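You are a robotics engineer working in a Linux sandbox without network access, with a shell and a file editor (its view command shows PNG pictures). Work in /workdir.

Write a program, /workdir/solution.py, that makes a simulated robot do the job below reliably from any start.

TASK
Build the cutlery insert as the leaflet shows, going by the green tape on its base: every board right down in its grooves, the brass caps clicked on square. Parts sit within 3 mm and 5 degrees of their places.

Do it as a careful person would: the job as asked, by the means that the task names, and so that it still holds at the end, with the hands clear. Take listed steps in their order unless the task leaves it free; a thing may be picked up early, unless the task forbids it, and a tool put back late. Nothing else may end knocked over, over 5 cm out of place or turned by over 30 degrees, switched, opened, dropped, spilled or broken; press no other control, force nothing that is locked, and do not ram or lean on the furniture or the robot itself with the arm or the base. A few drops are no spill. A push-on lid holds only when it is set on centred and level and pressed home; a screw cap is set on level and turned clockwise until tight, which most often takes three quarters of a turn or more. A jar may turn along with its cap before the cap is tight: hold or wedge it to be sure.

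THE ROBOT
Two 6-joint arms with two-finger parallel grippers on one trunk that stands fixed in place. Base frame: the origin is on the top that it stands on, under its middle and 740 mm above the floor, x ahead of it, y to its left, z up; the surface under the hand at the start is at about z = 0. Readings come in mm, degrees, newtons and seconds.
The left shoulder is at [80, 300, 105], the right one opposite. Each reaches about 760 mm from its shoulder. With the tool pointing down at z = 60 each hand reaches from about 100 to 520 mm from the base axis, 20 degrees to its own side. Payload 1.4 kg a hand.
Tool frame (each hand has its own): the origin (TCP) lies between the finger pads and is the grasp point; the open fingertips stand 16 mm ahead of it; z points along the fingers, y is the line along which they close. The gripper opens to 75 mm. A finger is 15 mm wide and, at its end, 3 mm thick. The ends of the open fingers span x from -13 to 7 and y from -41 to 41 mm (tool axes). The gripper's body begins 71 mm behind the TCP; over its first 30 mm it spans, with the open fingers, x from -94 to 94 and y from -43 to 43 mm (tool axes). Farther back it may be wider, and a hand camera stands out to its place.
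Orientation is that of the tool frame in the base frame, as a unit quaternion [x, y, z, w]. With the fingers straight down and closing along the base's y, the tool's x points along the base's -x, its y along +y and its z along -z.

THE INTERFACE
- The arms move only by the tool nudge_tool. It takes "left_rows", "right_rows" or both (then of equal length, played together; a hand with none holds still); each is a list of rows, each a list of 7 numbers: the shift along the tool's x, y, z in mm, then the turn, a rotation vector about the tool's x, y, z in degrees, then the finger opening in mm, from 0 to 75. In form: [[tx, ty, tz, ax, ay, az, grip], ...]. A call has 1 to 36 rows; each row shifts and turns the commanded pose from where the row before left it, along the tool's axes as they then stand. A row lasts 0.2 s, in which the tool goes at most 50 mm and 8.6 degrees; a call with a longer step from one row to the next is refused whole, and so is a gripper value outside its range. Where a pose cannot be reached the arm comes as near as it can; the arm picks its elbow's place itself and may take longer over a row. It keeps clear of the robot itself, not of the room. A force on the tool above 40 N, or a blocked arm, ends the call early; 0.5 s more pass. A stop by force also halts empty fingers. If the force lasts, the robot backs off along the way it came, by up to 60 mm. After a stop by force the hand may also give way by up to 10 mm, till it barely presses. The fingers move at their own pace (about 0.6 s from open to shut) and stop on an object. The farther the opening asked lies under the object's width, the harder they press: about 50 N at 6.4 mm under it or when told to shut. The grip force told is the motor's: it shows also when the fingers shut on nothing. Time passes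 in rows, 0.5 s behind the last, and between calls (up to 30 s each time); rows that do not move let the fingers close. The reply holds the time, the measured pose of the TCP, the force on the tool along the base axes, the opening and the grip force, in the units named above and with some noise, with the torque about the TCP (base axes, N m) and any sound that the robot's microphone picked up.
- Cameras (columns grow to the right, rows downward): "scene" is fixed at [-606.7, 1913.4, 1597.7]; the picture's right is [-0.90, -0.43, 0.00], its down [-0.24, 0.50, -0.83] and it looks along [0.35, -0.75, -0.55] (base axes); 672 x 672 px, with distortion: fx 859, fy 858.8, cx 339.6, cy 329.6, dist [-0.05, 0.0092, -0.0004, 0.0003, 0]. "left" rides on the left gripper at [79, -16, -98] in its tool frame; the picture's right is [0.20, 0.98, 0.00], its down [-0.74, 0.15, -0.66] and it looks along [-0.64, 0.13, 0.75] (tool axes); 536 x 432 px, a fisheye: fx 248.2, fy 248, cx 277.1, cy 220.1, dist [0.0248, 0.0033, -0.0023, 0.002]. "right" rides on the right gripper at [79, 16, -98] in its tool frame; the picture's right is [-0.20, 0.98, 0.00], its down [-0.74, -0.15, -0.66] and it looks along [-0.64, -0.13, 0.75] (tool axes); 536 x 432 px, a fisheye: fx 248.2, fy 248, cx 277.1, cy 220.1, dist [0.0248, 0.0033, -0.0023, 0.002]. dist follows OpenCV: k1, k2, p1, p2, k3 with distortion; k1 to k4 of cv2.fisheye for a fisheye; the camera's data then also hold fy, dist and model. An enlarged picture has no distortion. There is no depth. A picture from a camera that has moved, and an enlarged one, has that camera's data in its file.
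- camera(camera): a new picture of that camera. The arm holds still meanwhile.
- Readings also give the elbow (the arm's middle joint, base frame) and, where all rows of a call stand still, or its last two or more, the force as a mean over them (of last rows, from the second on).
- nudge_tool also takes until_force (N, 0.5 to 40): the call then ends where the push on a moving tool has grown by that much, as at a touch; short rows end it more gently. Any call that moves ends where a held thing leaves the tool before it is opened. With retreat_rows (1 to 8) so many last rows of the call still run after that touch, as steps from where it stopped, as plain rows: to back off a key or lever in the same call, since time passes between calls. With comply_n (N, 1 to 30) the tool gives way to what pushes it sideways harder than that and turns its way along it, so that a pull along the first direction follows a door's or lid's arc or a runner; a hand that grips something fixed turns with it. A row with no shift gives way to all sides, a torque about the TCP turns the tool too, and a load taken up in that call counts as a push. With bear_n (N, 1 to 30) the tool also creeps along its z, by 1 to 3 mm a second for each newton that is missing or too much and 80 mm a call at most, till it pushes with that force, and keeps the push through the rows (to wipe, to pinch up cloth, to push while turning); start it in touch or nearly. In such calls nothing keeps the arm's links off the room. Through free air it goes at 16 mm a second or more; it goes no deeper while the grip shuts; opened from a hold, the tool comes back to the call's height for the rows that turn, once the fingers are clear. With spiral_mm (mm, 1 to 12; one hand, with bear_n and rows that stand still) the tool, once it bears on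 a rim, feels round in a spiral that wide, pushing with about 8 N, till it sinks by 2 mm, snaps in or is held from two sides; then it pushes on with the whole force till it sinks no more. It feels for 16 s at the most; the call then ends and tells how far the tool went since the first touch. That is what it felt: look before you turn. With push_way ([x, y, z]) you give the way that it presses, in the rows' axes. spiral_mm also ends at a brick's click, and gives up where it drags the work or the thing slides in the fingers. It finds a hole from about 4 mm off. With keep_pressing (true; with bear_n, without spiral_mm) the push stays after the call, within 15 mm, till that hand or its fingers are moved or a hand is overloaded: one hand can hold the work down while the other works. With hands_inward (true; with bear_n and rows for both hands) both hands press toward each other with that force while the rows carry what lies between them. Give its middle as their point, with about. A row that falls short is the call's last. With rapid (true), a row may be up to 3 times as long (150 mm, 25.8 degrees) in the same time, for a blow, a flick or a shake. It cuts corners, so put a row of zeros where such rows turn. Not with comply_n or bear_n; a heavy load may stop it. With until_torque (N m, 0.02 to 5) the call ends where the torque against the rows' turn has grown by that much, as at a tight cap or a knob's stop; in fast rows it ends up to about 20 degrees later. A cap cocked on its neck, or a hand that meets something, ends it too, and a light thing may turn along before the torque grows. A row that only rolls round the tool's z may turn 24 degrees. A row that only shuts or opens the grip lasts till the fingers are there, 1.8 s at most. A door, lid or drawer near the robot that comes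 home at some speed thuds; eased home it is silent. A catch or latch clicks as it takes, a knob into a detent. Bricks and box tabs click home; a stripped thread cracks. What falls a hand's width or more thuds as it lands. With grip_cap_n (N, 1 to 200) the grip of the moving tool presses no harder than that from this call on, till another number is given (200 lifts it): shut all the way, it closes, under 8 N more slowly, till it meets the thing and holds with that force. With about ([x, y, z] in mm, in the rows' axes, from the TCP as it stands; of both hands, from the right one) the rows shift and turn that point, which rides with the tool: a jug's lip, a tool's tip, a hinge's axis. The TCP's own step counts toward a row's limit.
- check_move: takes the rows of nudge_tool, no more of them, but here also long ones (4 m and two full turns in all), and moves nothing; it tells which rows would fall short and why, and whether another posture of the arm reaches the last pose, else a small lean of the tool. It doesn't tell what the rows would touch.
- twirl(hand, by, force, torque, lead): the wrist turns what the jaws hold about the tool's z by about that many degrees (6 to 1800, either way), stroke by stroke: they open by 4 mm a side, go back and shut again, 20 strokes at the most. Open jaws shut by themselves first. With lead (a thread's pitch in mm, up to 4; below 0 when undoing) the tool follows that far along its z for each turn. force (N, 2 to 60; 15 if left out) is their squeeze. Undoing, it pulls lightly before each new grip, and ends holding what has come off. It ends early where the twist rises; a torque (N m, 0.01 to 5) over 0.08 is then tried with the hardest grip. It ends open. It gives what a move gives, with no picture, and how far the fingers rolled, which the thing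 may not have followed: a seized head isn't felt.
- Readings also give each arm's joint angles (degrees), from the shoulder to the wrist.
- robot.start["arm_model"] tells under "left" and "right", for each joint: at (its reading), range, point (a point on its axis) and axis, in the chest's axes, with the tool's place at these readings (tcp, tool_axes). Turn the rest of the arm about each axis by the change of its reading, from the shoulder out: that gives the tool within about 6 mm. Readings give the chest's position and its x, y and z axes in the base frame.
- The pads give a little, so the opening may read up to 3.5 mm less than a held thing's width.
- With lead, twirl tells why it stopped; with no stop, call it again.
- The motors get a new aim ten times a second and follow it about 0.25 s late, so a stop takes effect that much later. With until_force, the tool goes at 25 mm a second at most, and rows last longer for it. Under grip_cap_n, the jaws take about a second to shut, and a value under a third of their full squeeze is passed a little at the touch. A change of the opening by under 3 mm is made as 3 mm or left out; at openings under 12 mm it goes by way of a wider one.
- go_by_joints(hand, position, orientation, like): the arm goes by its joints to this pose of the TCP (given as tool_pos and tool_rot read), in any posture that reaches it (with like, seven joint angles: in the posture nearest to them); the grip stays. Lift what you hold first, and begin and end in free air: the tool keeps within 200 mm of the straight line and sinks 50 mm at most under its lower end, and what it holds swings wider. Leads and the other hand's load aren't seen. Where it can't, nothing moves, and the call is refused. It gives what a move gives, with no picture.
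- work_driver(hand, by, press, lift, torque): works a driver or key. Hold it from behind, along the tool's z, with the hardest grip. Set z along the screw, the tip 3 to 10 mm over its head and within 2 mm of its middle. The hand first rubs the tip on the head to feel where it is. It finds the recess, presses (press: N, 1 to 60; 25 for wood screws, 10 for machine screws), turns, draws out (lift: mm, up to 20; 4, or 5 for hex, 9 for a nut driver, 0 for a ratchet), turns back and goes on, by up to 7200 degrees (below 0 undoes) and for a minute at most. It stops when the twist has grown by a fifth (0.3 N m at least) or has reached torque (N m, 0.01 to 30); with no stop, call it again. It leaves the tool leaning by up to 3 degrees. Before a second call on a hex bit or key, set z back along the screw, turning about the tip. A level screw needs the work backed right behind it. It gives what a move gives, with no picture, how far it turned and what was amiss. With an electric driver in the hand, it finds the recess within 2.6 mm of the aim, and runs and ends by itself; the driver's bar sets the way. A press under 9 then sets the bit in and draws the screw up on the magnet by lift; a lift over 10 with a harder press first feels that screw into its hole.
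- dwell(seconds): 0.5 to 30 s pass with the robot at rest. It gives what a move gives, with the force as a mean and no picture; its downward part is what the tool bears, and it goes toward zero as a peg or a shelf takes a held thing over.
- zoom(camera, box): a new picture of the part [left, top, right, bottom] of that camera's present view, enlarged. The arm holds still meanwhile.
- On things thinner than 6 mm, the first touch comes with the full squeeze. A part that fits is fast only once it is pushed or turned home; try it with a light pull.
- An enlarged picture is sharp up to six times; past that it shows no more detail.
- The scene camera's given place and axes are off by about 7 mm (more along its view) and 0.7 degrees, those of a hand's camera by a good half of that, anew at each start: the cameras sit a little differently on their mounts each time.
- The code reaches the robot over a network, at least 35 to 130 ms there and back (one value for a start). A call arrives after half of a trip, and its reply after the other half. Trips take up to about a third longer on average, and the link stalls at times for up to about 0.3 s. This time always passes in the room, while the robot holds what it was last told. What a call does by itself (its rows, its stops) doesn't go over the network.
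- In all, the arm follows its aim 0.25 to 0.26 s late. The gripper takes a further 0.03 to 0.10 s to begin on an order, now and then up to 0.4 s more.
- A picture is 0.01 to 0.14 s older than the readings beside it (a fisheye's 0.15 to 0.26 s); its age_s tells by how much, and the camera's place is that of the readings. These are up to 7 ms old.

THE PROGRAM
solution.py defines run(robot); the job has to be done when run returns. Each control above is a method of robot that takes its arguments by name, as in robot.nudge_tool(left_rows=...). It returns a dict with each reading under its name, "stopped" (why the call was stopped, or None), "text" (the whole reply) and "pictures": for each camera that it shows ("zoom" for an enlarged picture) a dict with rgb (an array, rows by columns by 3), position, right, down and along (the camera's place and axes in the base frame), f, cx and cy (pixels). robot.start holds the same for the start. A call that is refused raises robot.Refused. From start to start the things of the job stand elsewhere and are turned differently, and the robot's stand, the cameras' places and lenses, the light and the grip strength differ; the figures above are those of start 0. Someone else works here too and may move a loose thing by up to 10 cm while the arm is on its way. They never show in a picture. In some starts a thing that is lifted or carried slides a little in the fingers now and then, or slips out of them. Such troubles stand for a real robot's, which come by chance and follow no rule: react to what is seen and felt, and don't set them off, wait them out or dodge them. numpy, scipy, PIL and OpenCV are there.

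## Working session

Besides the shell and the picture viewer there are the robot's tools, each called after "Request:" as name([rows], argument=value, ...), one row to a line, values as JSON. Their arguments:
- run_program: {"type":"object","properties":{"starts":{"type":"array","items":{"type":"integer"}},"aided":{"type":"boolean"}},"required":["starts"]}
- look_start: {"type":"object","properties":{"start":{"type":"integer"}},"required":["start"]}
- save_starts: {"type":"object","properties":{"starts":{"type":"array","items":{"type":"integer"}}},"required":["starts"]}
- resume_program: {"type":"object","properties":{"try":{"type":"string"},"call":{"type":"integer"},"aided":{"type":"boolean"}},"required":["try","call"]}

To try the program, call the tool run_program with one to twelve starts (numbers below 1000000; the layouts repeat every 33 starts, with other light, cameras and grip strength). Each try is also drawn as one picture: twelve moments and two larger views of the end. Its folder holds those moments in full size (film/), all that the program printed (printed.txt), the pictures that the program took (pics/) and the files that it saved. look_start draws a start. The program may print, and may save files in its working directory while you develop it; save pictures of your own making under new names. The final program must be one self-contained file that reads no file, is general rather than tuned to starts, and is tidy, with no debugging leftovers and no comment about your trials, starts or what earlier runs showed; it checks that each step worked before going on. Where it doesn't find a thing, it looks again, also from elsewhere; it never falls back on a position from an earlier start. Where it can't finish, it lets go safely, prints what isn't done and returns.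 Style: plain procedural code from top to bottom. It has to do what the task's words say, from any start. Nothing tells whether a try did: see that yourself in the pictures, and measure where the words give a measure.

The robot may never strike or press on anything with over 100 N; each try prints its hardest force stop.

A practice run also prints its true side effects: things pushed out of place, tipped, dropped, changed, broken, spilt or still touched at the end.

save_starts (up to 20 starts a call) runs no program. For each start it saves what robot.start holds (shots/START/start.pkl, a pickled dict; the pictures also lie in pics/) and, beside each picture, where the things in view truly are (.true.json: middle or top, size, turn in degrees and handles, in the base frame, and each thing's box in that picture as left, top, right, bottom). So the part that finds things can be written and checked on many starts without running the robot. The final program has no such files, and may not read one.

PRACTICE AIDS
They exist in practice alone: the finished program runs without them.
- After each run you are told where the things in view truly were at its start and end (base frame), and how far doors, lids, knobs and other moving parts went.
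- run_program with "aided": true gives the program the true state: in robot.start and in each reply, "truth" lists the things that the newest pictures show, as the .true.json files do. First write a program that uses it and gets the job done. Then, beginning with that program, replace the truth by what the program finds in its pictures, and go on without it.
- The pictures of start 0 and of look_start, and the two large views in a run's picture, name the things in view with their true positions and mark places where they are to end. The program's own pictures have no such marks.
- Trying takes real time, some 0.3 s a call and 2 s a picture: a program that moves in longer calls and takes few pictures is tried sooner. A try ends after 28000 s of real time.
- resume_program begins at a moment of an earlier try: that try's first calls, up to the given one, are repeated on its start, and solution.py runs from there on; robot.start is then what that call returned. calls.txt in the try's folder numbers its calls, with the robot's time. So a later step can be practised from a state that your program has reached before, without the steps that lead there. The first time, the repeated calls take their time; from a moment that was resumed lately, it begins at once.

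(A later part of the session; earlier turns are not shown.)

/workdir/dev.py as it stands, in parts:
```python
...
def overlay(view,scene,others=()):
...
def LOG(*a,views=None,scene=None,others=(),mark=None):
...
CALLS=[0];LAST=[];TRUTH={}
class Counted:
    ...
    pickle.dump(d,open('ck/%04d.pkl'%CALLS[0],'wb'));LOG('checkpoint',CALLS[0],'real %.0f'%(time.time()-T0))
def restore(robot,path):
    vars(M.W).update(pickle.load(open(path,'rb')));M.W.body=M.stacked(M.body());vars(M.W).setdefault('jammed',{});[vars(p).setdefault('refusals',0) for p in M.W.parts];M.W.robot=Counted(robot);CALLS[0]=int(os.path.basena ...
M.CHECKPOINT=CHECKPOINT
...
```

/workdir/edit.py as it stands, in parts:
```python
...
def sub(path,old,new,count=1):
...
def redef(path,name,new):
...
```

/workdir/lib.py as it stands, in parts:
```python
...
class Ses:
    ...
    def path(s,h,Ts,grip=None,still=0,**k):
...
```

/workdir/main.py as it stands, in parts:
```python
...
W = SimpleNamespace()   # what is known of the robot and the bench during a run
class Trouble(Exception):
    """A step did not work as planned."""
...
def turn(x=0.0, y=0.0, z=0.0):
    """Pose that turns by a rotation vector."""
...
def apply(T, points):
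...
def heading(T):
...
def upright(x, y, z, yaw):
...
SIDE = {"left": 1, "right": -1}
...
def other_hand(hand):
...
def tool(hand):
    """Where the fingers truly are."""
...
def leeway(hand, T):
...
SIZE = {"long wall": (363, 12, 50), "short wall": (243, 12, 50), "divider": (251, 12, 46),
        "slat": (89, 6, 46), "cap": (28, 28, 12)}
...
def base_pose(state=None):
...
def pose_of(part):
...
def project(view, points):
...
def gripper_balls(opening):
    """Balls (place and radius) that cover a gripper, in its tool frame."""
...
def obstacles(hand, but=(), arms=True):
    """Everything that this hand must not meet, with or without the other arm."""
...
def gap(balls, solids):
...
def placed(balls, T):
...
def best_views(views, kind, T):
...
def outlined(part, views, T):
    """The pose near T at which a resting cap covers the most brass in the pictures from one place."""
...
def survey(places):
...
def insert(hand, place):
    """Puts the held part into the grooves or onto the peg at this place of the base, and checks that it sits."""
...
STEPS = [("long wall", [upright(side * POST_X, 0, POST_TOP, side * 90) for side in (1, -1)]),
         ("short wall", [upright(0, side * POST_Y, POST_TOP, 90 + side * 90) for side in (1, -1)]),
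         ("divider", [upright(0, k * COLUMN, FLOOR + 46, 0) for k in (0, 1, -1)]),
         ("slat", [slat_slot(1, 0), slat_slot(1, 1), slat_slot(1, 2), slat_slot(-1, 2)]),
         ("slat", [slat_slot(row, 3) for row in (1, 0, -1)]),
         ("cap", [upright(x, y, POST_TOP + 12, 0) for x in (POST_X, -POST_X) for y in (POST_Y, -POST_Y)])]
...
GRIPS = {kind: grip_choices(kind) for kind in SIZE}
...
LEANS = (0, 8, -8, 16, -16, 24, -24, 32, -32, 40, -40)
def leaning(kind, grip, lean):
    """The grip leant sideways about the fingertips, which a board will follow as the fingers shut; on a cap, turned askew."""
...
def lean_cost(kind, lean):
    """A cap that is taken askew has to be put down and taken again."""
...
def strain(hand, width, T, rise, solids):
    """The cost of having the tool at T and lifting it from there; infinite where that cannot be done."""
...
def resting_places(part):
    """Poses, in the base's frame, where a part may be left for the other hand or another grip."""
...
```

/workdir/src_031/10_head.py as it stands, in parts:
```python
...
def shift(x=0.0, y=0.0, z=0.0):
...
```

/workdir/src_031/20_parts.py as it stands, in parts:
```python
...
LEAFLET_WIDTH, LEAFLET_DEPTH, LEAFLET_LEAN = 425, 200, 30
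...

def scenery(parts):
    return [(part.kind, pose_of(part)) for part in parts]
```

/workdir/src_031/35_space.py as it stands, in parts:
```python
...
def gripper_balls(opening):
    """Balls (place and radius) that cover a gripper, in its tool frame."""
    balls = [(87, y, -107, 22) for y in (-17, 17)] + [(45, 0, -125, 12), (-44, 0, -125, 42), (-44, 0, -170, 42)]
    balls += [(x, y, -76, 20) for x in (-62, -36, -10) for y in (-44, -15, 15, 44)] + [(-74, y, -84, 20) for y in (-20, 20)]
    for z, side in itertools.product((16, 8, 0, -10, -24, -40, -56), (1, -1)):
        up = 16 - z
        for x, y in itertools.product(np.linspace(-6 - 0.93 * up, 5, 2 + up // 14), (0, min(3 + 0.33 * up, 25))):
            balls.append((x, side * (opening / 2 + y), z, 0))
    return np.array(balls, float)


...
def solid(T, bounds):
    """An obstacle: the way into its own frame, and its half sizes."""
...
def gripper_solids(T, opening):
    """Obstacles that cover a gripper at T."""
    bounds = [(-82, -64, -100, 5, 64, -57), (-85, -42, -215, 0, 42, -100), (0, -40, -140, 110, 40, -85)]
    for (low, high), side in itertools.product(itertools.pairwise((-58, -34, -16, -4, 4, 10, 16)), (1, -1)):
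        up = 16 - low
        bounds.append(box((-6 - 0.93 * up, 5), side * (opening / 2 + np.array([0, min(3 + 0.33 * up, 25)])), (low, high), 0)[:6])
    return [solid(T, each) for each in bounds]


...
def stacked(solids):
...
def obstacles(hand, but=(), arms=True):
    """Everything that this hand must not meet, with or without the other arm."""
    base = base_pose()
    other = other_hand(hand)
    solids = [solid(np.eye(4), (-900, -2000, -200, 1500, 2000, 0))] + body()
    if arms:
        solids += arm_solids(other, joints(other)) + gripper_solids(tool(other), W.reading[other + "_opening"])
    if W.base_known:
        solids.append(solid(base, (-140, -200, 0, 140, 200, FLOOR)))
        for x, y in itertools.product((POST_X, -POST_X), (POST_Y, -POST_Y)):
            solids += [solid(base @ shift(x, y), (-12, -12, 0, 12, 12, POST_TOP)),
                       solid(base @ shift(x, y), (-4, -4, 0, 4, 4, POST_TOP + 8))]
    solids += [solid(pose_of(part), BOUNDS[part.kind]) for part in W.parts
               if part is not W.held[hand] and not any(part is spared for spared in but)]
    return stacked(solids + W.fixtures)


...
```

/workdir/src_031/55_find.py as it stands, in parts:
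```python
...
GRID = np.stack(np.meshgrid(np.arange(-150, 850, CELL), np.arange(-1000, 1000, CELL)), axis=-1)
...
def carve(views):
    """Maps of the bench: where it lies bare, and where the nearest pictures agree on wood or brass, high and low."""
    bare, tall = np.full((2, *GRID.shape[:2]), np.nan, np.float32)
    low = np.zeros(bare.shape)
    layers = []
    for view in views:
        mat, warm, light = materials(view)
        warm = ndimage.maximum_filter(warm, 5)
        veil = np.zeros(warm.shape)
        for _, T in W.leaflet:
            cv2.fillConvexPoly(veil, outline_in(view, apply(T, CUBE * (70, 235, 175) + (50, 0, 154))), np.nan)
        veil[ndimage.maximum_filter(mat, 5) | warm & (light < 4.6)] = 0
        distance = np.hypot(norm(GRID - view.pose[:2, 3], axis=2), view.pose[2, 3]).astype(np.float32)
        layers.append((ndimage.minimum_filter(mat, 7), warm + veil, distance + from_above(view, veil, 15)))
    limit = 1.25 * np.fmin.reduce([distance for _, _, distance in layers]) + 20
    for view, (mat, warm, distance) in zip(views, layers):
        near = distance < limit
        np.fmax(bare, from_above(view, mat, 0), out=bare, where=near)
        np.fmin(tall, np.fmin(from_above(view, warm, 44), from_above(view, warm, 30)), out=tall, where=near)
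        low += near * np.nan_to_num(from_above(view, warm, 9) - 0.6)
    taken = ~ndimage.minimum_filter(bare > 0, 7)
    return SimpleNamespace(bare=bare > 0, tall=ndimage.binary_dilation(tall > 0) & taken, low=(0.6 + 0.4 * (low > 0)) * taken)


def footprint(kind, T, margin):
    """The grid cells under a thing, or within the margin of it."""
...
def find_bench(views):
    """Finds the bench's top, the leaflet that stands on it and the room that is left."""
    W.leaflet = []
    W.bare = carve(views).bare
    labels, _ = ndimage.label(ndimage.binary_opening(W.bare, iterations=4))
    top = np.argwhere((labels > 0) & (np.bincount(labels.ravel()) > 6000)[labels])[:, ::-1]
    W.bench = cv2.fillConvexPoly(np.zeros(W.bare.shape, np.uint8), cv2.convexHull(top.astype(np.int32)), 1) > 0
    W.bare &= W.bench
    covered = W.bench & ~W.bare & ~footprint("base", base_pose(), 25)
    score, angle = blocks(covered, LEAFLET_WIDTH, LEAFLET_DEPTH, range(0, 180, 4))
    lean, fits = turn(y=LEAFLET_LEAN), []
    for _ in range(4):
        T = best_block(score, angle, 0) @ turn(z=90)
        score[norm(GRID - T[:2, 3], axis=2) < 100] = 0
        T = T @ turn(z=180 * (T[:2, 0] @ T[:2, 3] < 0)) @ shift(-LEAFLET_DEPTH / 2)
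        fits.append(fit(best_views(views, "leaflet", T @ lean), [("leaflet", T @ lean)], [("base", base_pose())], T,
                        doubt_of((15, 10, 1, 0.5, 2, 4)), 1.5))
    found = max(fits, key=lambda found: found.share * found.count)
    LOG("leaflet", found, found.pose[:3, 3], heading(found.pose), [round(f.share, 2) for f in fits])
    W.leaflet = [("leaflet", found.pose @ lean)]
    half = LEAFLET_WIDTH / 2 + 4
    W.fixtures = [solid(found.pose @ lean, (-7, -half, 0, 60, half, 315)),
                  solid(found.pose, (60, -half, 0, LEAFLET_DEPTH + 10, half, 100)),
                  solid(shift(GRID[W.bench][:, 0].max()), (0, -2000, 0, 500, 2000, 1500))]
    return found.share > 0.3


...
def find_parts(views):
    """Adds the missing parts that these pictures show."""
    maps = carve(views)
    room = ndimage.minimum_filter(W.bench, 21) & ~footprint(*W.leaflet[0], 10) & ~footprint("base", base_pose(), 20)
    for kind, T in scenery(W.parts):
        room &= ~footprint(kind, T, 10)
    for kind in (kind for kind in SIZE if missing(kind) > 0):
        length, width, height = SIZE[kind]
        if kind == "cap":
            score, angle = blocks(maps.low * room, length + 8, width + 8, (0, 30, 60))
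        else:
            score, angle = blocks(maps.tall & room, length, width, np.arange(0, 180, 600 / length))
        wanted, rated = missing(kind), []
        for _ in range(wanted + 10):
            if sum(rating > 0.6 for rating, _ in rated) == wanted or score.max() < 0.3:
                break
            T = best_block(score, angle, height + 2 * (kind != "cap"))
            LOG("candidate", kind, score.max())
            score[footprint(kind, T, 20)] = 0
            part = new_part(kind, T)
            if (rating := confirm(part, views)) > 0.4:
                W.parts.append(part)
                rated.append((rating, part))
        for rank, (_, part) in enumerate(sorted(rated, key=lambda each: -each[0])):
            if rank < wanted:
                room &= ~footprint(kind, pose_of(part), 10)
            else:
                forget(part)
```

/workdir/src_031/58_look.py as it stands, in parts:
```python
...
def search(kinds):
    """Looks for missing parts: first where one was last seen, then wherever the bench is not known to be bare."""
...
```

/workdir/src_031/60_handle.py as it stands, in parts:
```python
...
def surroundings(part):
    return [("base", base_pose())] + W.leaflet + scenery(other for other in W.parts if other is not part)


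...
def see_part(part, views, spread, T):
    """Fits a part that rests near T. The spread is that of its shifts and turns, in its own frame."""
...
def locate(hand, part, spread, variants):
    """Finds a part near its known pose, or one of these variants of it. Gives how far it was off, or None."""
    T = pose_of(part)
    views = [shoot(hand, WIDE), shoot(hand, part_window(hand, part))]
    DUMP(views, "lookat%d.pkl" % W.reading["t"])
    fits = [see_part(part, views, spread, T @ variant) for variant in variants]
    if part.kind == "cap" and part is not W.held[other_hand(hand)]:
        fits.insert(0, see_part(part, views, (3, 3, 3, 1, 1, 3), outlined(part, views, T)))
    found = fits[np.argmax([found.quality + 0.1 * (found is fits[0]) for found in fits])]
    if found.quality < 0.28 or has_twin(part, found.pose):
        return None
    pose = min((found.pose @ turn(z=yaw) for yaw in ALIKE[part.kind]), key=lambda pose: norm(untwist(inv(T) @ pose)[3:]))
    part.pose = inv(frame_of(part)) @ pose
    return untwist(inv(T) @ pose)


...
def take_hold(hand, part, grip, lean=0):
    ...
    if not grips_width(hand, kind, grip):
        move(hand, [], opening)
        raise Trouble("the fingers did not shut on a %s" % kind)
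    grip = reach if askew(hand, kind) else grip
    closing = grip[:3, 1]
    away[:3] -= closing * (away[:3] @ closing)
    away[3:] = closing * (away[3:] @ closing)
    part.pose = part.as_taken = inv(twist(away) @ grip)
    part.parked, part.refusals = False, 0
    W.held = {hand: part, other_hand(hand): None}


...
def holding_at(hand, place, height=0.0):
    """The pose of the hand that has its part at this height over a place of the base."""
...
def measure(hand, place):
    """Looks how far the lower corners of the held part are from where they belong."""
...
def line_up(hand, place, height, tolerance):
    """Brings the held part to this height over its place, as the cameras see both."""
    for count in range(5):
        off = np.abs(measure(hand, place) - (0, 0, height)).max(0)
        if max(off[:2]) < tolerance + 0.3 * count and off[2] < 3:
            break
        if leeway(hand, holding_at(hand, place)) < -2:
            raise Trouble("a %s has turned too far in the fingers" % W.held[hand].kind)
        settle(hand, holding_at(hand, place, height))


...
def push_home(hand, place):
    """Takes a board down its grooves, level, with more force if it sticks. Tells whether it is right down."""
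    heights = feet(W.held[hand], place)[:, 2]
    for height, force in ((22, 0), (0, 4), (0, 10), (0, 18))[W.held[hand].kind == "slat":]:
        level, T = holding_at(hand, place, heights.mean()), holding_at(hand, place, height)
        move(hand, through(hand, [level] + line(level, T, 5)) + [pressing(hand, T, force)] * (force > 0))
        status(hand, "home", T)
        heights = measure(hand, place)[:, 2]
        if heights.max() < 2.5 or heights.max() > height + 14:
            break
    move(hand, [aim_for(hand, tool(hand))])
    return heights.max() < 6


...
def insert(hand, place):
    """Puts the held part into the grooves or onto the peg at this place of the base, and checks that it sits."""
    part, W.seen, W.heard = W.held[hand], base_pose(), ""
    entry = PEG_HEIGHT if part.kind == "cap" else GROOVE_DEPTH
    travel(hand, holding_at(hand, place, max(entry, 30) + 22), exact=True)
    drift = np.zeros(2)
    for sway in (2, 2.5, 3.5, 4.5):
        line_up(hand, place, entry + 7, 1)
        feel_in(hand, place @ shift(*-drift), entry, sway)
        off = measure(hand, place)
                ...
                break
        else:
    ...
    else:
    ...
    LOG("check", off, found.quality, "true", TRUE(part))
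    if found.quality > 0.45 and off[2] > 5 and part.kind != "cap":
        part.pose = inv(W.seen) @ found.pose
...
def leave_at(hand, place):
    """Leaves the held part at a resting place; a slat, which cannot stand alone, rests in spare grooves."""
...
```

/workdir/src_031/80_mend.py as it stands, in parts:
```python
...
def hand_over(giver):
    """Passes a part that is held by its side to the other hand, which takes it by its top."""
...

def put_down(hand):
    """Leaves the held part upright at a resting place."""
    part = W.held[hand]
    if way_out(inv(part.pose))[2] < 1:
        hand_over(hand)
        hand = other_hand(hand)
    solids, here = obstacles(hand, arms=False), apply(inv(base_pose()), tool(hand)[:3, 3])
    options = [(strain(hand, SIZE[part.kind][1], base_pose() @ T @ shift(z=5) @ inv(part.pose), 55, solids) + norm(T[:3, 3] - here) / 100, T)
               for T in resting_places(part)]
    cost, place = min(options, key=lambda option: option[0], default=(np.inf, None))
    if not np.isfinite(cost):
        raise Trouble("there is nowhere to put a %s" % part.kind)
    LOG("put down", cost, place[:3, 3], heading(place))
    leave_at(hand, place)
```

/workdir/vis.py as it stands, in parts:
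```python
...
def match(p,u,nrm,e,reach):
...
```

View /tmp/m.png

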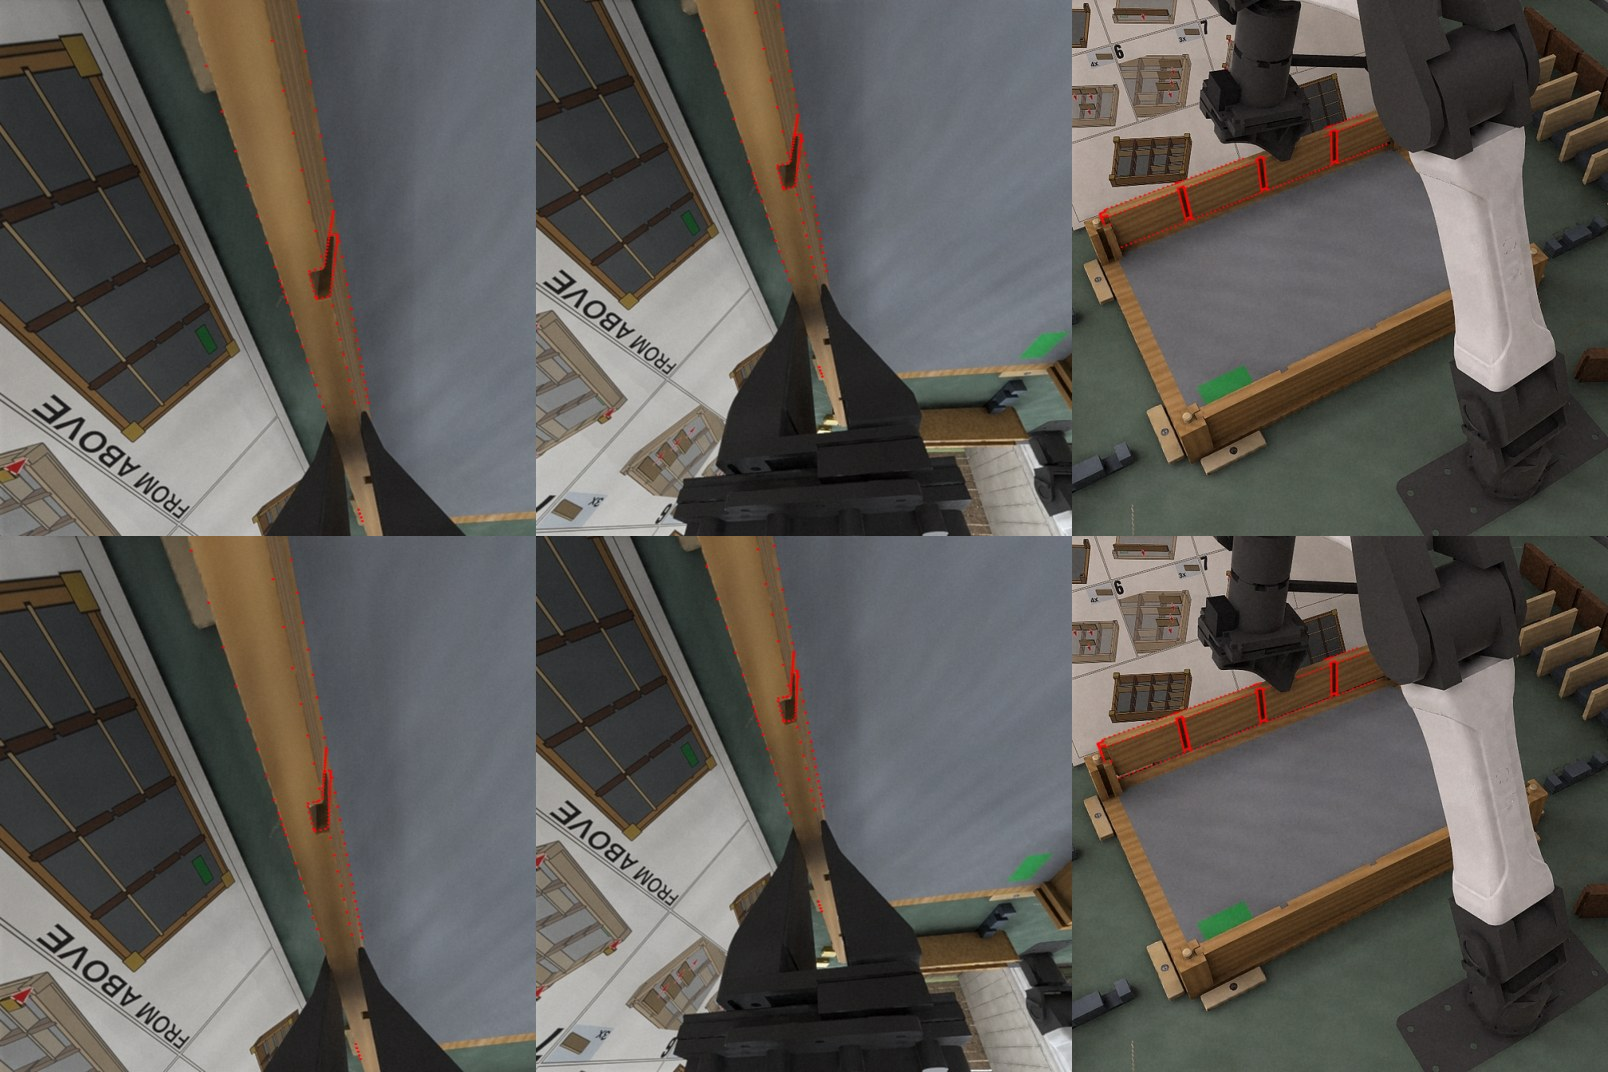

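```bash
cd /workdir && python - <<'E'
import sys,pickle,cv2,numpy as np
sys.path.insert(0,'.')
import main as M, dev
from main import *
views,truth,d=pickle.load(open('runs/031_start17/dump/survey.pkl','rb'));vars(W).update(d)
vars(W).update(pickle.load(open('runs/031_start17/ck/0109.pkl','rb')))
cap=[p for p in W.parts if p.kind=='cap' and pose_of(p)[0,3]>600][0]
T=pose_of(cap);ims=[]
for v in best_views(views,'cap',T)[:2]:
    ims.append(dev.overlay(v,W.leaflet+[('cap',T)]))
cv2.imwrite('/tmp/m.png',np.hstack(ims))
print({t['name'] for t in truth}, T[:3,3], base_pose()[:3,3],heading(base_pose()))
for t in truth:
    if 'leaf' in t['name'] or 'cap' in t['name']: print(t['name'],t['centre'],t.get('size'),t['yaw'])
E
```

```text
{'long oak wall', 'brass corner cap', 'short oak wall', 'walnut divider', 'beech slat'} [ 636.8  -550.08   12.22] [ 334.71 -259.41    0.  ] -2.304945458686133
brass corner cap [502.0, 122.0, 6.0] [28.0, 28.0, 12.0] 159.0
brass corner cap [528.0, 193.0, 6.0] [28.0, 28.0, 12.0] -23.0
```

View /tmp/m.png

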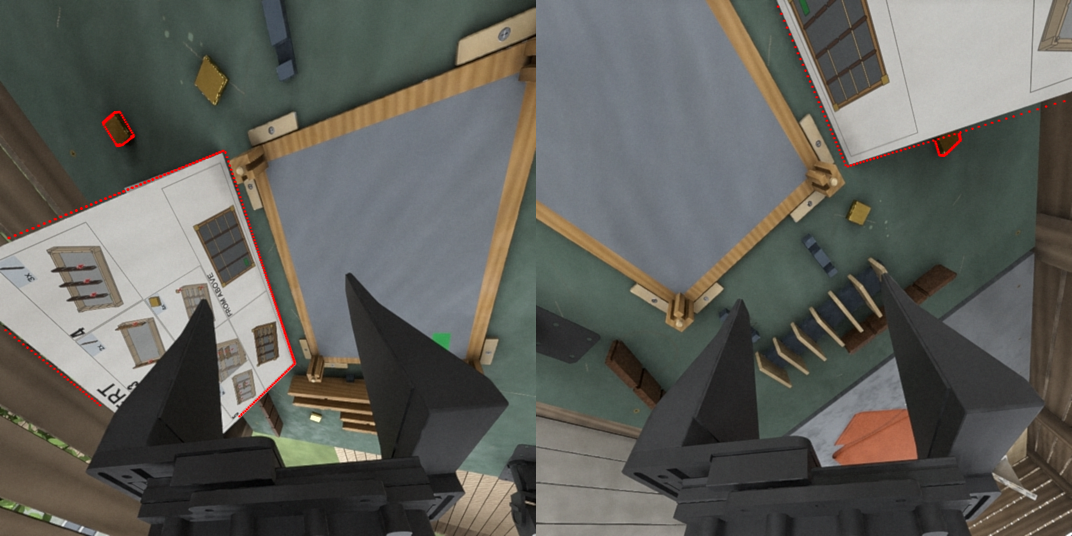

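```bash
cd /workdir && python - <<'E'
import sys,pickle,cv2,numpy as np,glob,json
sys.path.insert(0,'.')
import main as M, dev
from main import *
ims=[]
for name in ('look367','look1027'):
    f=sorted(glob.glob('runs/031_start17/dump/look*.pkl'),key=lambda f:abs(int(''.join(c for c in f.split('/')[-1] if c.isdigit()))-int(name[4:]))+1000*('lookat' in f))[0]
    views,truth,d=pickle.load(open(f,'rb'));vars(W).update(d)
    v=views[-1];T=tool('right');k=4
    c=project(v,apply(T,[(-30,0,-80)]))[0].astype(int)
    im=cv2.resize(np.uint8(255*(v.rgb[...,::-1]/255.)**0.55),None,fx=k,fy=k,interpolation=cv2.INTER_CUBIC)
    for y,col in ((47,(0,255,0)),(64,(0,0,255))):
        pts=project(v,apply(T,[(3,y,-71),(3,-y,-71),(-82,-y,-71),(-82,y,-71)]))*k+k/2
        cv2.polylines(im,[pts.astype(np.int32)],True,col,1)
    im=np.pad(im,((400,400),(400,400),(0,0)))
    ims.append(im[c[1]*k+100:c[1]*k+700,c[0]*k+50:c[0]*k+750])
cv2.imwrite('/tmp/m.png',np.hstack(ims))
for s in range(20):
    caps=set();wall=None
    for f in glob.glob('shots/%d/pics/*.true.json'%s):
        j=json.load(open(f));j=j if isinstance(j,list) else j.get('things',j)
        for t in j:
            if 'cap' in t['name']: caps.add((*t['centre'][:2],t['yaw']))
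            if 'slat' in t['name']: wall=t['centre'][1]+345+50
    print(s,wall,[(int(x),int(y-wall),int(a)%90) for x,y,a in caps] if wall is not None else caps)
E
for f in runs/0[123]*/log.txt; do grep -H "confirm cap" $f | awk '{print}' | sed 's/  */ /g; s/\[ /[/g' | awk '{split($0,a,"q "); split(a[2],b," "); if (b[1]>0.7) print}' | sed 's/runs.//; s/.log.txt:[0-9]*//; s/confirm cap \[[^]]*\] [0-9.]*//; s/hue.*//'; done | awk '{printf "%s; ",$0} END{print ""}' | cut -c1-2500
```

```text
0 -150.0 [(507, 401, 23), (645, 321, 80)]
1 50.0 [(492, 385, 67), (516, 473, 34)]
2 50.0 [(431, 485, 33), (618, 354, 38)]
3 150.0 [(594, 379, 28), (564, 464, 12)]
4 150.0 [(600, 428, 63), (650, 357, 72)]
5 50.0 [(639, 362, 36), (499, 406, 72)]
6 250.0 [(582, 306, 41), (315, 470, 60)]
7 -100.0 [(629, 290, 62), (502, 390, 82)]
8 -50.0 [(635, 323, 14), (577, 356, 46)]
9 -250.0 [(658, 400, 68), (636, 294, 3)]
10 50.0 [(572, 349, 73), (579, 445, 75)]
11 -100.0 [(552, 503, 16), (560, 390, 3)]
12 150.0 [(548, 403, 32), (359, 516, 2)]
13 -50.0 [(330, 463, 32), (580, 387, 49)]
14 -50.0 [(503, 454, 82), (663, 258, 47)]
15 -250.0 [(544, 423, 15), (596, 368, 17)]
16 -50.0 [(632, 367, 9), (439, 573, 46)]
17 -250.0 [(502, 372, 69), (528, 443, 67)]
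18 -50.0 [(581, 433, 5), (619, 302, 4)]
19 250.0 [(630, 400, 70), (561, 423, 3)]
024_start3  [571.99 -147.75 11.26] 130.96 ; 024_start3  [578.33 555.79 12.1 ] 29.28 ; 024_start3  [541.34 642.1 12.15] 19.16 ; 024_start3  [651.89 -129.56 10.65] 56.57 ; 024_start6 -0.00 [557.46 -85.66 12.13] -3.39 ; 024_start6 -0.00 [328.91 4.43 11.85] -7.23 ; 024_start6  [298.15 728.09 12.01] 60.18 ; 024_start6  [569.7 568.99 11.25] 44.99 ; 031_start17  [499.01 119.02 11.38] 67.25 ; 031_start17  [530.56 190.71 11.79] 65.70 ; 031_start17  [478. -537.74 11.95] 28.15 ; 031_start17  [636.8 -550.08 12.22] 1.96 ; 031_start7  [493.63 297.36 11.83] -4.62 ; 031_start7  [560.68 -418.15 11.53] -4.81 ; 031_start7  [615.32 195.04 10.84] 64.94 ; 031_start7  [636.77 -363.85 12.28] 103.49 ; 
```

View /tmp/m.png

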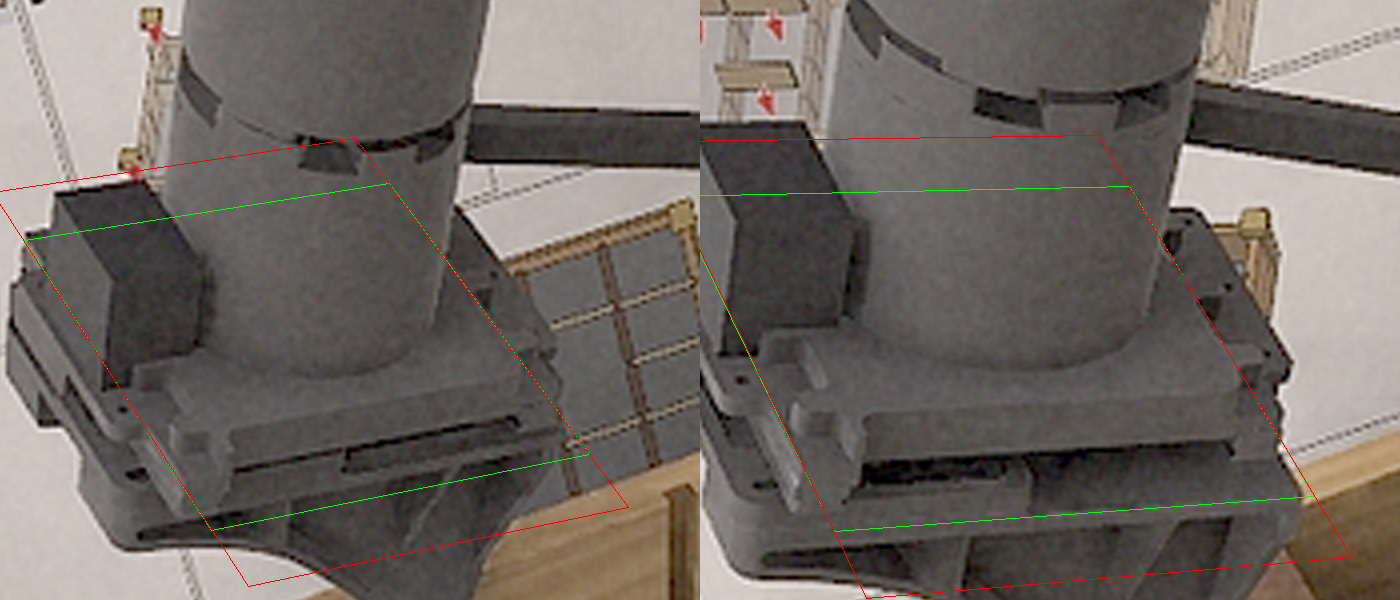

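```bash
cd /workdir && cat > /tmp/zs.py <<'E'
import re,sys
for r in sys.argv[1:]:
    print(r)
    lines=open('/workdir/runs/%s/log.txt'%r).read().split('\n')
    out=[];state=None;t_last=None
    for l in lines:
        l=re.sub(r' sd \[[^]]*\]','',l)
        w=l.split()
        if len(w)<2: continue
        if w[1]=='plan':
            if out: print(' '.join(out))
            m=re.match(r'\d+ plan ([a-z ]+) \[(.*?)\] (\w+) grip \[.*?\] (\S+)',l)
            p=[float(x) for x in m[2].split()]
            out=['%-10s %4.0f %4.0f z%4.1f %s p%3.0f'%(m[1],*p,m[3][0],float(m[4]))];state='loc';t_last=None;n=0
            if m[1] in('cap','slat'): out=[];state=None
        elif state=='loc' and ' part ' in l and w[0]!=t_last:
            t_last=w[0];m=re.search(r'share (\S+) n \d+ (\S+) \[(.*?)\]',l);v=[float(x) for x in m[3].split()]
            out.append('L(%.2f y%.1f z%.1f r%.1f)'%(float(m[1]),v[1],v[2],v[3]))
        elif state and ' held ' in l and n<3:
            state='held';n+=1;m=re.search(r'share (\S+) n \d+ (\S+) \[(.*?)\]',l);v=[float(x) for x in m[3].split()]
            out.append('H(z%.1f p%.1f)'%(v[2],v[4]))
    print(' '.join(out))
E
python /tmp/zs.py 031_start17 031_start7 024_start3 024_start6; grep -E "fingers" runs/031_start*/log.txt runs/024*/log.txt | cut -c1-120
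```

```text
031_start17
runs/031_start17/log.txt:169  fingers left [ 4.54 -1.28 -3.45] 0.23
runs/031_start17/log.txt:176  fingers left [ 4.49 -1.28 -3.4 ] 0.25
runs/031_start17/log.txt:225  fingers right [-0.92 -4.62 -2.17] 0.29
runs/031_start17/log.txt:230  fingers right [-1.08 -4.64 -1.94] 0.27
runs/031_start7/log.txt:164  fingers left [-0.36  4.62  1.79] 0.22
runs/031_start7/log.txt:170  fingers left [-0.32  4.61  1.72] 0.24
runs/031_start7/log.txt:221  fingers right [-2.15 -3.46 -1.63] 0.18
runs/031_start7/log.txt:227  fingers right [-2.31 -3.56 -1.3 ] 0.21
runs/024_start3/log.txt:170  fingers left [ 3.04 -3.56 -5.62] 0.46
runs/024_start3/log.txt:175  fingers left [ 3.24 -3.64 -5.86] 0.48
runs/024_start3/log.txt:227  fingers right [-3.32  0.78 -2.24] 0.26
runs/024_start3/log.txt:233  fingers right [-3.06  0.75 -2.79] 0.30
runs/024_start3/log.txt:1725  TROUBLE the fingers did not get down beside a cap
runs/024_start6/log.txt:167  fingers left [ 2.27  6.2  -5.69] 0.22
runs/024_start6/log.txt:173  fingers left [ 2.22  6.21 -5.6 ] 0.23
runs/024_start6/log.txt:227  fingers right [-1.15  1.26  1.71] 0.16
runs/024_start6/log.txt:233  fingers right [-1.1   1.27  1.66] 0.21Traceback (most recent call last):
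  File "/tmp/zs.py", line 13, in <module>
    p=[float(x) for x in m[2].split()]
                         ~^^^
TypeError: 'NoneType' object is not subscriptable
```

```bash
cd /workdir && sed -i "s/l=re.sub(r' sd .*/l=re.sub(' +',' ',re.sub(r' sd \\\\[[^]]*\\\\]','',l))/" /tmp/zs.py && python /tmp/zs.py 031_start17 031_start7 024_start3 024_start6 | grep -v '^$'
```

```text
031_start17
long wall   364    4 z55.4 r p -6 L(0.90 y-0.9 z5.5 r1.5) L(0.82 y-0.1 z1.9 r-0.1) H(z-1.2 p-1.2) H(z-0.7 p0.1) H(z-0.1 p-0.1)
long wall   367   45 z55.9 r p-10 L(0.81 y0.3 z6.2 r1.7) L(0.82 y0.3 z4.0 r-0.5) L(0.84 y0.4 z3.1 r0.0) H(z-5.0 p0.4) H(z-2.9 p0.6) H(z-0.6 p0.3)
long wall   403 -265 z58.0 r p -2 L(0.92 y0.5 z1.6 r-0.5) L(0.94 y-0.5 z-0.6 r0.4) H(z-1.3 p0.1) H(z-0.1 p-0.1) H(z-0.9 p0.2)
short wall  321   88 z52.1 r p -2 L(0.85 y0.7 z8.3 r0.2) L(0.83 y-0.3 z1.7 r0.4) H(z-1.1 p1.3) H(z0.5 p-0.7) H(z-0.1 p-0.0)
short wall  324  132 z51.7 r p-26 L(0.38 y2.1 z1.0 r-2.1)
short wall  268  136 z53.0 r p 10 L(0.35 y2.1 z0.4 r0.2)
short wall  328  132 z53.5 r p-26 L(0.87 y0.5 z9.1 r2.8) L(0.85 y-1.8 z-0.7 r0.3) H(z-0.1 p0.1) H(z0.9 p-0.3) H(z-0.5 p-0.2)
divider      23 -532 z47.2 r p -6 L(0.91 y3.4 z2.1 r1.0) L(0.91 y-0.5 z0.3 r0.2) H(z0.4 p0.4) H(z0.3 p-0.3) H(z0.2 p-0.1)
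divider     656  147 z42.0 l p-34 L(0.95 y-0.7 z1.8 r-2.1) L(0.91 y0.9 z0.7 r-0.2) H(z-0.4 p0.2) H(z-6.7 p-4.7) H(z0.5 p0.1)
divider     441 -749 z49.1 r p-30 L(0.92 y-2.9 z1.3 r0.8) L(0.89 y-0.3 z-0.3 r-0.1) H(z0.3 p-0.4) H(z0.3 p0.1) H(z0.1 p0.1)
divider     170  120 z46.0 r p-14 L(0.91 y1.1 z7.0 r-0.9) L(0.91 y-0.3 z0.8 r0.3) H(z2.9 p0.2) H(z0.1 p0.4) H(z0.2 p0.1)
031_start7
long wall   356  164 z52.8 l p -6 L(0.90 y1.4 z0.5 r0.1) L(0.94 y-0.4 z0.2 r0.0) H(z-0.8 p-0.4) H(z0.1 p-0.5) H(z0.3 p0.1)
long wall   359  210 z53.2 l p-14 L(0.89 y-1.2 z-1.3 r0.3) L(0.93 y-0.3 z-0.3 r-0.0) H(z-0.8 p-0.8) H(z1.2 p0.3) H(z-0.8 p0.0)
long wall   335  -99 z58.0 r p-14 L(0.90 y-0.6 z1.0 r0.2) L(0.87 y-0.3 z-0.3 r-0.0) H(z1.1 p-0.1) H(z0.7 p0.4) H(z-0.3 p-0.0)
short wall  311  253 z51.5 l p-14 L(0.88 y-2.4 z-0.5 r0.3) L(0.96 y-0.5 z0.4 r-0.0) H(z0.3 p-0.9) H(z0.9 p0.2) H(z1.2 p-0.1)Traceback (most recent call last):
  File "/tmp/zs.py", line 20, in <module>
    state='held';n+=1;m=re.search(r'share (\S+) n \d+ (\S+) \[(.*?)\]',l);v=[float(x) for x in m[3].split()]
                                                                                               ~^^^
TypeError: 'NoneType' object is not subscriptable
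```

```bash
cd /workdir && grep -n "W.leaflet\|W.fixtures" src/*.py | cut -c1-170 && cat > /tmp/e1.py <<'E'
import sys; sys.path.insert(0,'/workdir')
from edit import *
sub('src/35_space.py','''    balls += [(x, y, -76, 20) for x in (-62, -36, -10) for y in (-44, -15, 15, 44)] + [(-74, y, -84, 20) for y in (-20, 20)]
''','''    balls += [(x, y, -80, 20) for x in (-70, -42, -14) for y in (-26, 0, 26)] + [(-76, y, -100, 20) for y in (-12, 12)]
    balls += [(x, y, z, 0) for x in (-88, -42, 5) for y in (-44, 44) for z in (-62, -88)]
''')
sub('src/35_space.py','bounds = [(-82, -64, -100, 5, 64, -57), (-85, -42, -215, 0, 42, -100)','bounds = [(-92, -50, -100, 6, 50, -57), (-92, -42, -215, 0, 42, -100)')
sub('src/35_space.py','return stacked(solids + W.fixtures)','return stacked(solids + [solid(base @ T, bounds) for T, bounds in W.fixtures])')
sub('src/20_parts.py','''def scenery(parts):''','''def leaflet():
    return [("leaflet", base_pose() @ T) for T in W.leaflet]


def scenery(parts):''')
sub('src/55_find.py','for _, T in W.leaflet:','for _, T in leaflet():')
sub('src/55_find.py','''    W.leaflet = [("leaflet", found.pose @ lean)]
    half = LEAFLET_WIDTH / 2 + 4
    W.fixtures = [solid(found.pose @ lean, (-7, -half, 0, 60, half, 315)),
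                  solid(found.pose, (60, -half, 0, LEAFLET_DEPTH + 10, half, 100)),
                  solid(shift(GRID[W.bench][:, 0].max()), (0, -2000, 0, 500, 2000, 1500))]
    return found.share > 0.3
''','''    foot, half = inv(base_pose()) @ found.pose, LEAFLET_WIDTH / 2 + 2
    W.leaflet = [foot @ lean]
    W.fixtures = [(foot @ lean, (-7, -half, 0, 60, half, 315)), (foot, (60, -half, 0, LEAFLET_DEPTH + 10, half, 100)),
                  (inv(base_pose()) @ shift(GRID[W.bench][:, 0].max()), (0, -2000, 0, 500, 2000, 1500))]
''')
sub('src/55_find.py','footprint(*W.leaflet[0], 10)','footprint(*leaflet()[0], 10)')
sub('src/58_look.py','+ W.leaflet + scenery','+ leaflet() + scenery')
sub('src/60_handle.py','XXXX','XXXX') if False else None
E
python /tmp/e1.py; grep -n "def surroundings" src/*.py
```

```text
src/35_space.py:82:    return stacked(solids + W.fixtures)
src/40_motion.py:171:    W.base_known, W.parts, W.fixtures, W.leaflet, W.tint = False, [], [], [], {}
src/55_find.py:95:        for _, T in W.leaflet:
src/55_find.py:155:    W.leaflet = []
src/55_find.py:172:    W.leaflet = [("leaflet", found.pose @ lean)]
src/55_find.py:174:    W.fixtures = [solid(found.pose @ lean, (-7, -half, 0, 60, half, 315)),
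src/55_find.py:224:    room = ndimage.minimum_filter(W.bench, 21) & ~footprint(*W.leaflet[0], 10) & ~footprint("base", base_pose(), 20)
src/60_handle.py:6:    return [("base", base_pose())] + W.leaflet + scenery(other for other in W.parts if other is not part)
src/60_handle.py:5:def surroundings(part):Traceback (most recent call last):
  File "/tmp/e1.py", line 3, in <module>
    sub('src/35_space.py','''    balls += [(x, y, -76, 20) for x in (-62, -36, -10) for y in (-44, -15, 15, 44)] + [(-74, y, -84, 20) for y in (-20, 20)]
    ~~~^^^^^^^^^^^^^^^^^^^^^^^^^^^^^^^^^^^^^^^^^^^^^^^^^^^^^^^^^^^^^^^^^^^^^^^^^^^^^^^^^^^^^^^^^^^^^^^^^^^^^^^^^^^^^^^^^^^^^^^^^^^^^^^^^^^^^^^^^^^^^^^^^^
    ''','''    balls += [(x, y, -80, 20) for x in (-70, -42, -14) for y in (-26, 0, 26)] + [(-76, y, -100, 20) for y in (-12, 12)]
    ^^^^^^^^^^^^^^^^^^^^^^^^^^^^^^^^^^^^^^^^^^^^^^^^^^^^^^^^^^^^^^^^^^^^^^^^^^^^^^^^^^^^^^^^^^^^^^^^^^^^^^^^^^^^^^^^^^^^^^^^^^^^^^
        balls += [(x, y, z, 0) for x in (-88, -42, 5) for y in (-44, 44) for z in (-62, -88)]
        ^^^^^^^^^^^^^^^^^^^^^^^^^^^^^^^^^^^^^^^^^^^^^^^^^^^^^^^^^^^^^^^^^^^^^^^^^^^^^^^^^^^^^
    ''')
    ^^^^
  File "/workdir/edit.py", line 4, in sub
    s=open(path).read()
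      ~~~~^^^^^^
FileNotFoundError: [Errno 2] No such file or directory: '/workdir/src/src/35_space.py'
```

```bash
cd /workdir && sed -i "s#'src/#'#g; s#sub('58_look.py','+ W.leaflet#sub('60_handle.py','+ W.leaflet#; /XXXX/d" /tmp/e1.py && cat >> /tmp/e1.py <<'E'
sub('60_handle.py','''    fits = [see_part(part, views, spread, T @ variant) for variant in variants]
    if part.kind == "cap" and part is not W.held[other_hand(hand)]:
        fits.insert(0, see_part(part, views, (3, 3, 3, 1, 1, 3), outlined(part, views, T)))
''','''    fits = [see_part(part, views, spread, T @ variant) for variant in variants]
    if part.kind == "cap" and part is not W.held[other_hand(hand)]:
        fits.insert(0, see_part(part, views, (3, 3, 3, 1, 1, 3), outlined(part, views, T)))
    for higher in (8, -8):
        if max(found.quality for found in fits) < 0.62:
            fits += [see_part(part, views, np.add(spread, (0, 0, 1, 1, 0, 0)), shift(z=higher) @ T @ variant) for variant in variants]
''')
sub('60_handle.py','''    part.parked, part.refusals = False, 0
''','''    part.parked, part.sideways, part.refusals = False, out[2] < 1, 0
''')
sub('60_handle.py','''        if leeway(hand, holding_at(hand, place)) < -2:
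            raise Trouble("a %s has turned too far in the fingers" % W.held[hand].kind)
        settle''','''        settle''')
sub('60_handle.py','''        off = np.abs(measure(hand, place) - (0, 0, height)).max(0)
''','''        off, T = np.abs(measure(hand, place) - (0, 0, height)).max(0), holding_at(hand, place)
        room = gap(placed(gripper_balls(W.reading[hand + "_opening"]), T), obstacles(hand))
        LOG("room", room, leeway(hand, T))
        if leeway(hand, T) < -2 or room < -4:
            raise Trouble("a %s has turned too far in the fingers" % W.held[hand].kind)
''')
sub('60_handle.py','''    for height, force in ((22, 0), (0, 4), (0, 10), (0, 18))[W.held[hand].kind == "slat":]:
        level, T = holding_at(hand, place, heights.mean()), holding_at(hand, place, height)
''','''    for height, force in ((22, 0), (0, 4), (0, 10), (0, 16))[W.held[hand].kind == "slat":]:
        level = holding_at(hand, place, heights.mean())
        T = holding_at(hand, place, max(height, heights.mean() - 5 if force > 4 else 0))
''')
sub('60_handle.py','if found.quality > 0.45 and off[2] > 5','if found.quality > 0.58 and off[2] > 5')
redef('80_mend.py','put_down','''def put_down(hand):
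    """Leaves the held part upright at a resting place; a cap with the hand as it took it, so that it turns back."""
    part = W.held[hand]
    if part.sideways:
        hand_over(hand)
        hand = other_hand(hand)
    hold = inv(part.as_taken if part.kind == "cap" else part.pose)
    solids, here = obstacles(hand, arms=False), apply(inv(base_pose()), tool(hand)[:3, 3])
    options = [(strain(hand, SIZE[part.kind][1], base_pose() @ T @ shift(z=5) @ hold, 55, solids) + norm(T[:3, 3] - here) / 100, T)
               for T in resting_places(part)]
    cost, place = min(options, key=lambda option: option[0], default=(np.inf, None))
    if not np.isfinite(cost):
        raise Trouble("there is nowhere to put a %s" % part.kind)
    LOG("put down", cost, place[:3, 3], heading(place))
    leave_at(hand, place @ hold @ part.pose)
    part.pose = place
''')
E
python /tmp/e1.py && python - <<'E'
s=open('/workdir/dev.py').read()
s=s.replace("M.W.robot=Counted(robot);CALLS","old();M.W.robot=Counted(robot);CALLS")
s=s.replace("def restore(robot,path):","""def old():
    W=M.W;[vars(p).setdefault('sideways',False) for p in W.parts]
    if W.leaflet and isinstance(W.leaflet[0],tuple):
        B=M.inv(M.base_pose());W.leaflet=[B@W.leaflet[0][1]]
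        W.fixtures=[(B@M.inv(way),np.r_[-half,half]) for way,half in W.fixtures]
def restore(robot,path):""")
open('/workdir/dev.py','w').write(s)
E
sh build.sh && python /tmp/d17.py 2>&1 | head -8 | cut -c1-200
python - <<'E'
import sys,pickle,numpy as np
sys.path.insert(0,'/workdir')
import main as M, dev
from main import *
views,truth,d=pickle.load(open('/workdir/runs/031_start7/dump/look1694.pkl','rb'));vars(W).update(d);dev.old()
place=STEPS[5][1][1]@turn(z=90)
T=holding_at('right',place);print(gap(placed(gripper_balls(27),T),obstacles('right')),leeway('right',T),np.degrees(np.arccos(-T[2,2])))
E
```

```text
[ 640.54 -538.35   12.22] 3.3817933422486597 [ 331.34 -255.26    0.  ]
bench max x 816.0
-39.0 180.0 leeway 5.8 -9.4 -3.2094040634370913 31 33
-42.000000000000014 180.0 leeway 18.8 13.6 -2.4783303654731412 31 33
-45.00000000000001 180.0 leeway 27.5 23.8 -1.7503226889789403 31 33
-48.00000000000001 180.0 leeway 34.6 31.6 -1.0273725286154445 31 33
Traceback (most recent call last):
  File "/tmp/d17.py", line 21, in <module>
-11.30089727045834 33.51328127618484 58.991273380460996
```

```bash
cd /workdir && cat > /tmp/d18.py <<'E'
import sys; sys.path.insert(0,'/workdir')
import main as M, dev, pickle, numpy as np, os
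os.chdir('/tmp')
from main import *
class R: 
    start=None; Refused=Exception
dev.restore(R,'/workdir/runs/031_start17/ck/0963.pkl')
part=[p for p in W.parts if p.kind=='cap' and not p.slot][0]
foot=base_pose()@W.leaflet[0]@turn(y=-30)
sol={h:obstacles(h,but=[part],arms=False) for h in SIDE}
for x in (60,100,130,160):
  for d in (45,55,70,110):
    row=[]
    p=apply(foot,(x,-212.5-d-2,0))
    for yaw in range(0,90,15):
        T=upright(p[0],p[1],12,yaw)
        c=np.array([[strain('right',28,T@leaning('cap',g,l),20,sol['right'])+lean_cost('cap',l) for l in LEANS] for _,g in GRIPS['cap'] if abs(heading(T@g)%360-180)<60])
        row.append(c.min())
    print(p[:2].round(),d,np.round(row))
E
time python /tmp/d18.py
```

```text
[ 552. -528.] 45 [ 97.  47.  18.  14.  inf 112.]
[ 551. -538.] 55 [ 29.  17.  13.  14. 105.  96.]
[ 549. -553.] 70 [11. 11. 10. 90. 43. 15.]
[ 546. -593.] 110 [ 7.  8.  9. 26. 10.  8.]
[ 592. -532.] 45 [114. 109.  26. 101.  inf  inf]
[ 591. -542.] 55 [ 29.  19.  14.  94. 120.  99.]
[ 589. -557.] 70 [12. 11. 11. 91. 93. 16.]
[ 586. -597.] 110 [ 8.  8. 88. 88. 10.  8.]
[ 621. -535.] 45 [ inf 127. 124. 119.  inf  inf]
[ 620. -545.] 55 [ 29.  20.  96.  96. 120. 100.]
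[ 619. -560.] 70 [12. 12. 91. 91. 93. 16.]
[ 616. -599.] 110 [ 8. 88. 88. 88. 17.  8.]
[ 651. -537.] 45 [ inf  49. 125. 119.  inf  inf]
[ 650. -547.] 55 [ 27.  22.  99.  98. 108. 105.]
[ 649. -562.] 70 [13. 92. 92. 92. 94. 35.]
[ 645. -602.] 110 [15. 89. 89. 90. 21. 10.]
real	0m8.247s
user	0m8.231s
sys	0m0.083s
```

```bash
cd /workdir && python strip.py
```

```text
2118 lines, longest 138
unused ['MISTAKEN', 'edge_points', 'grip_choices', 'part_boxes', 'run', 'side_grip_choices']
```

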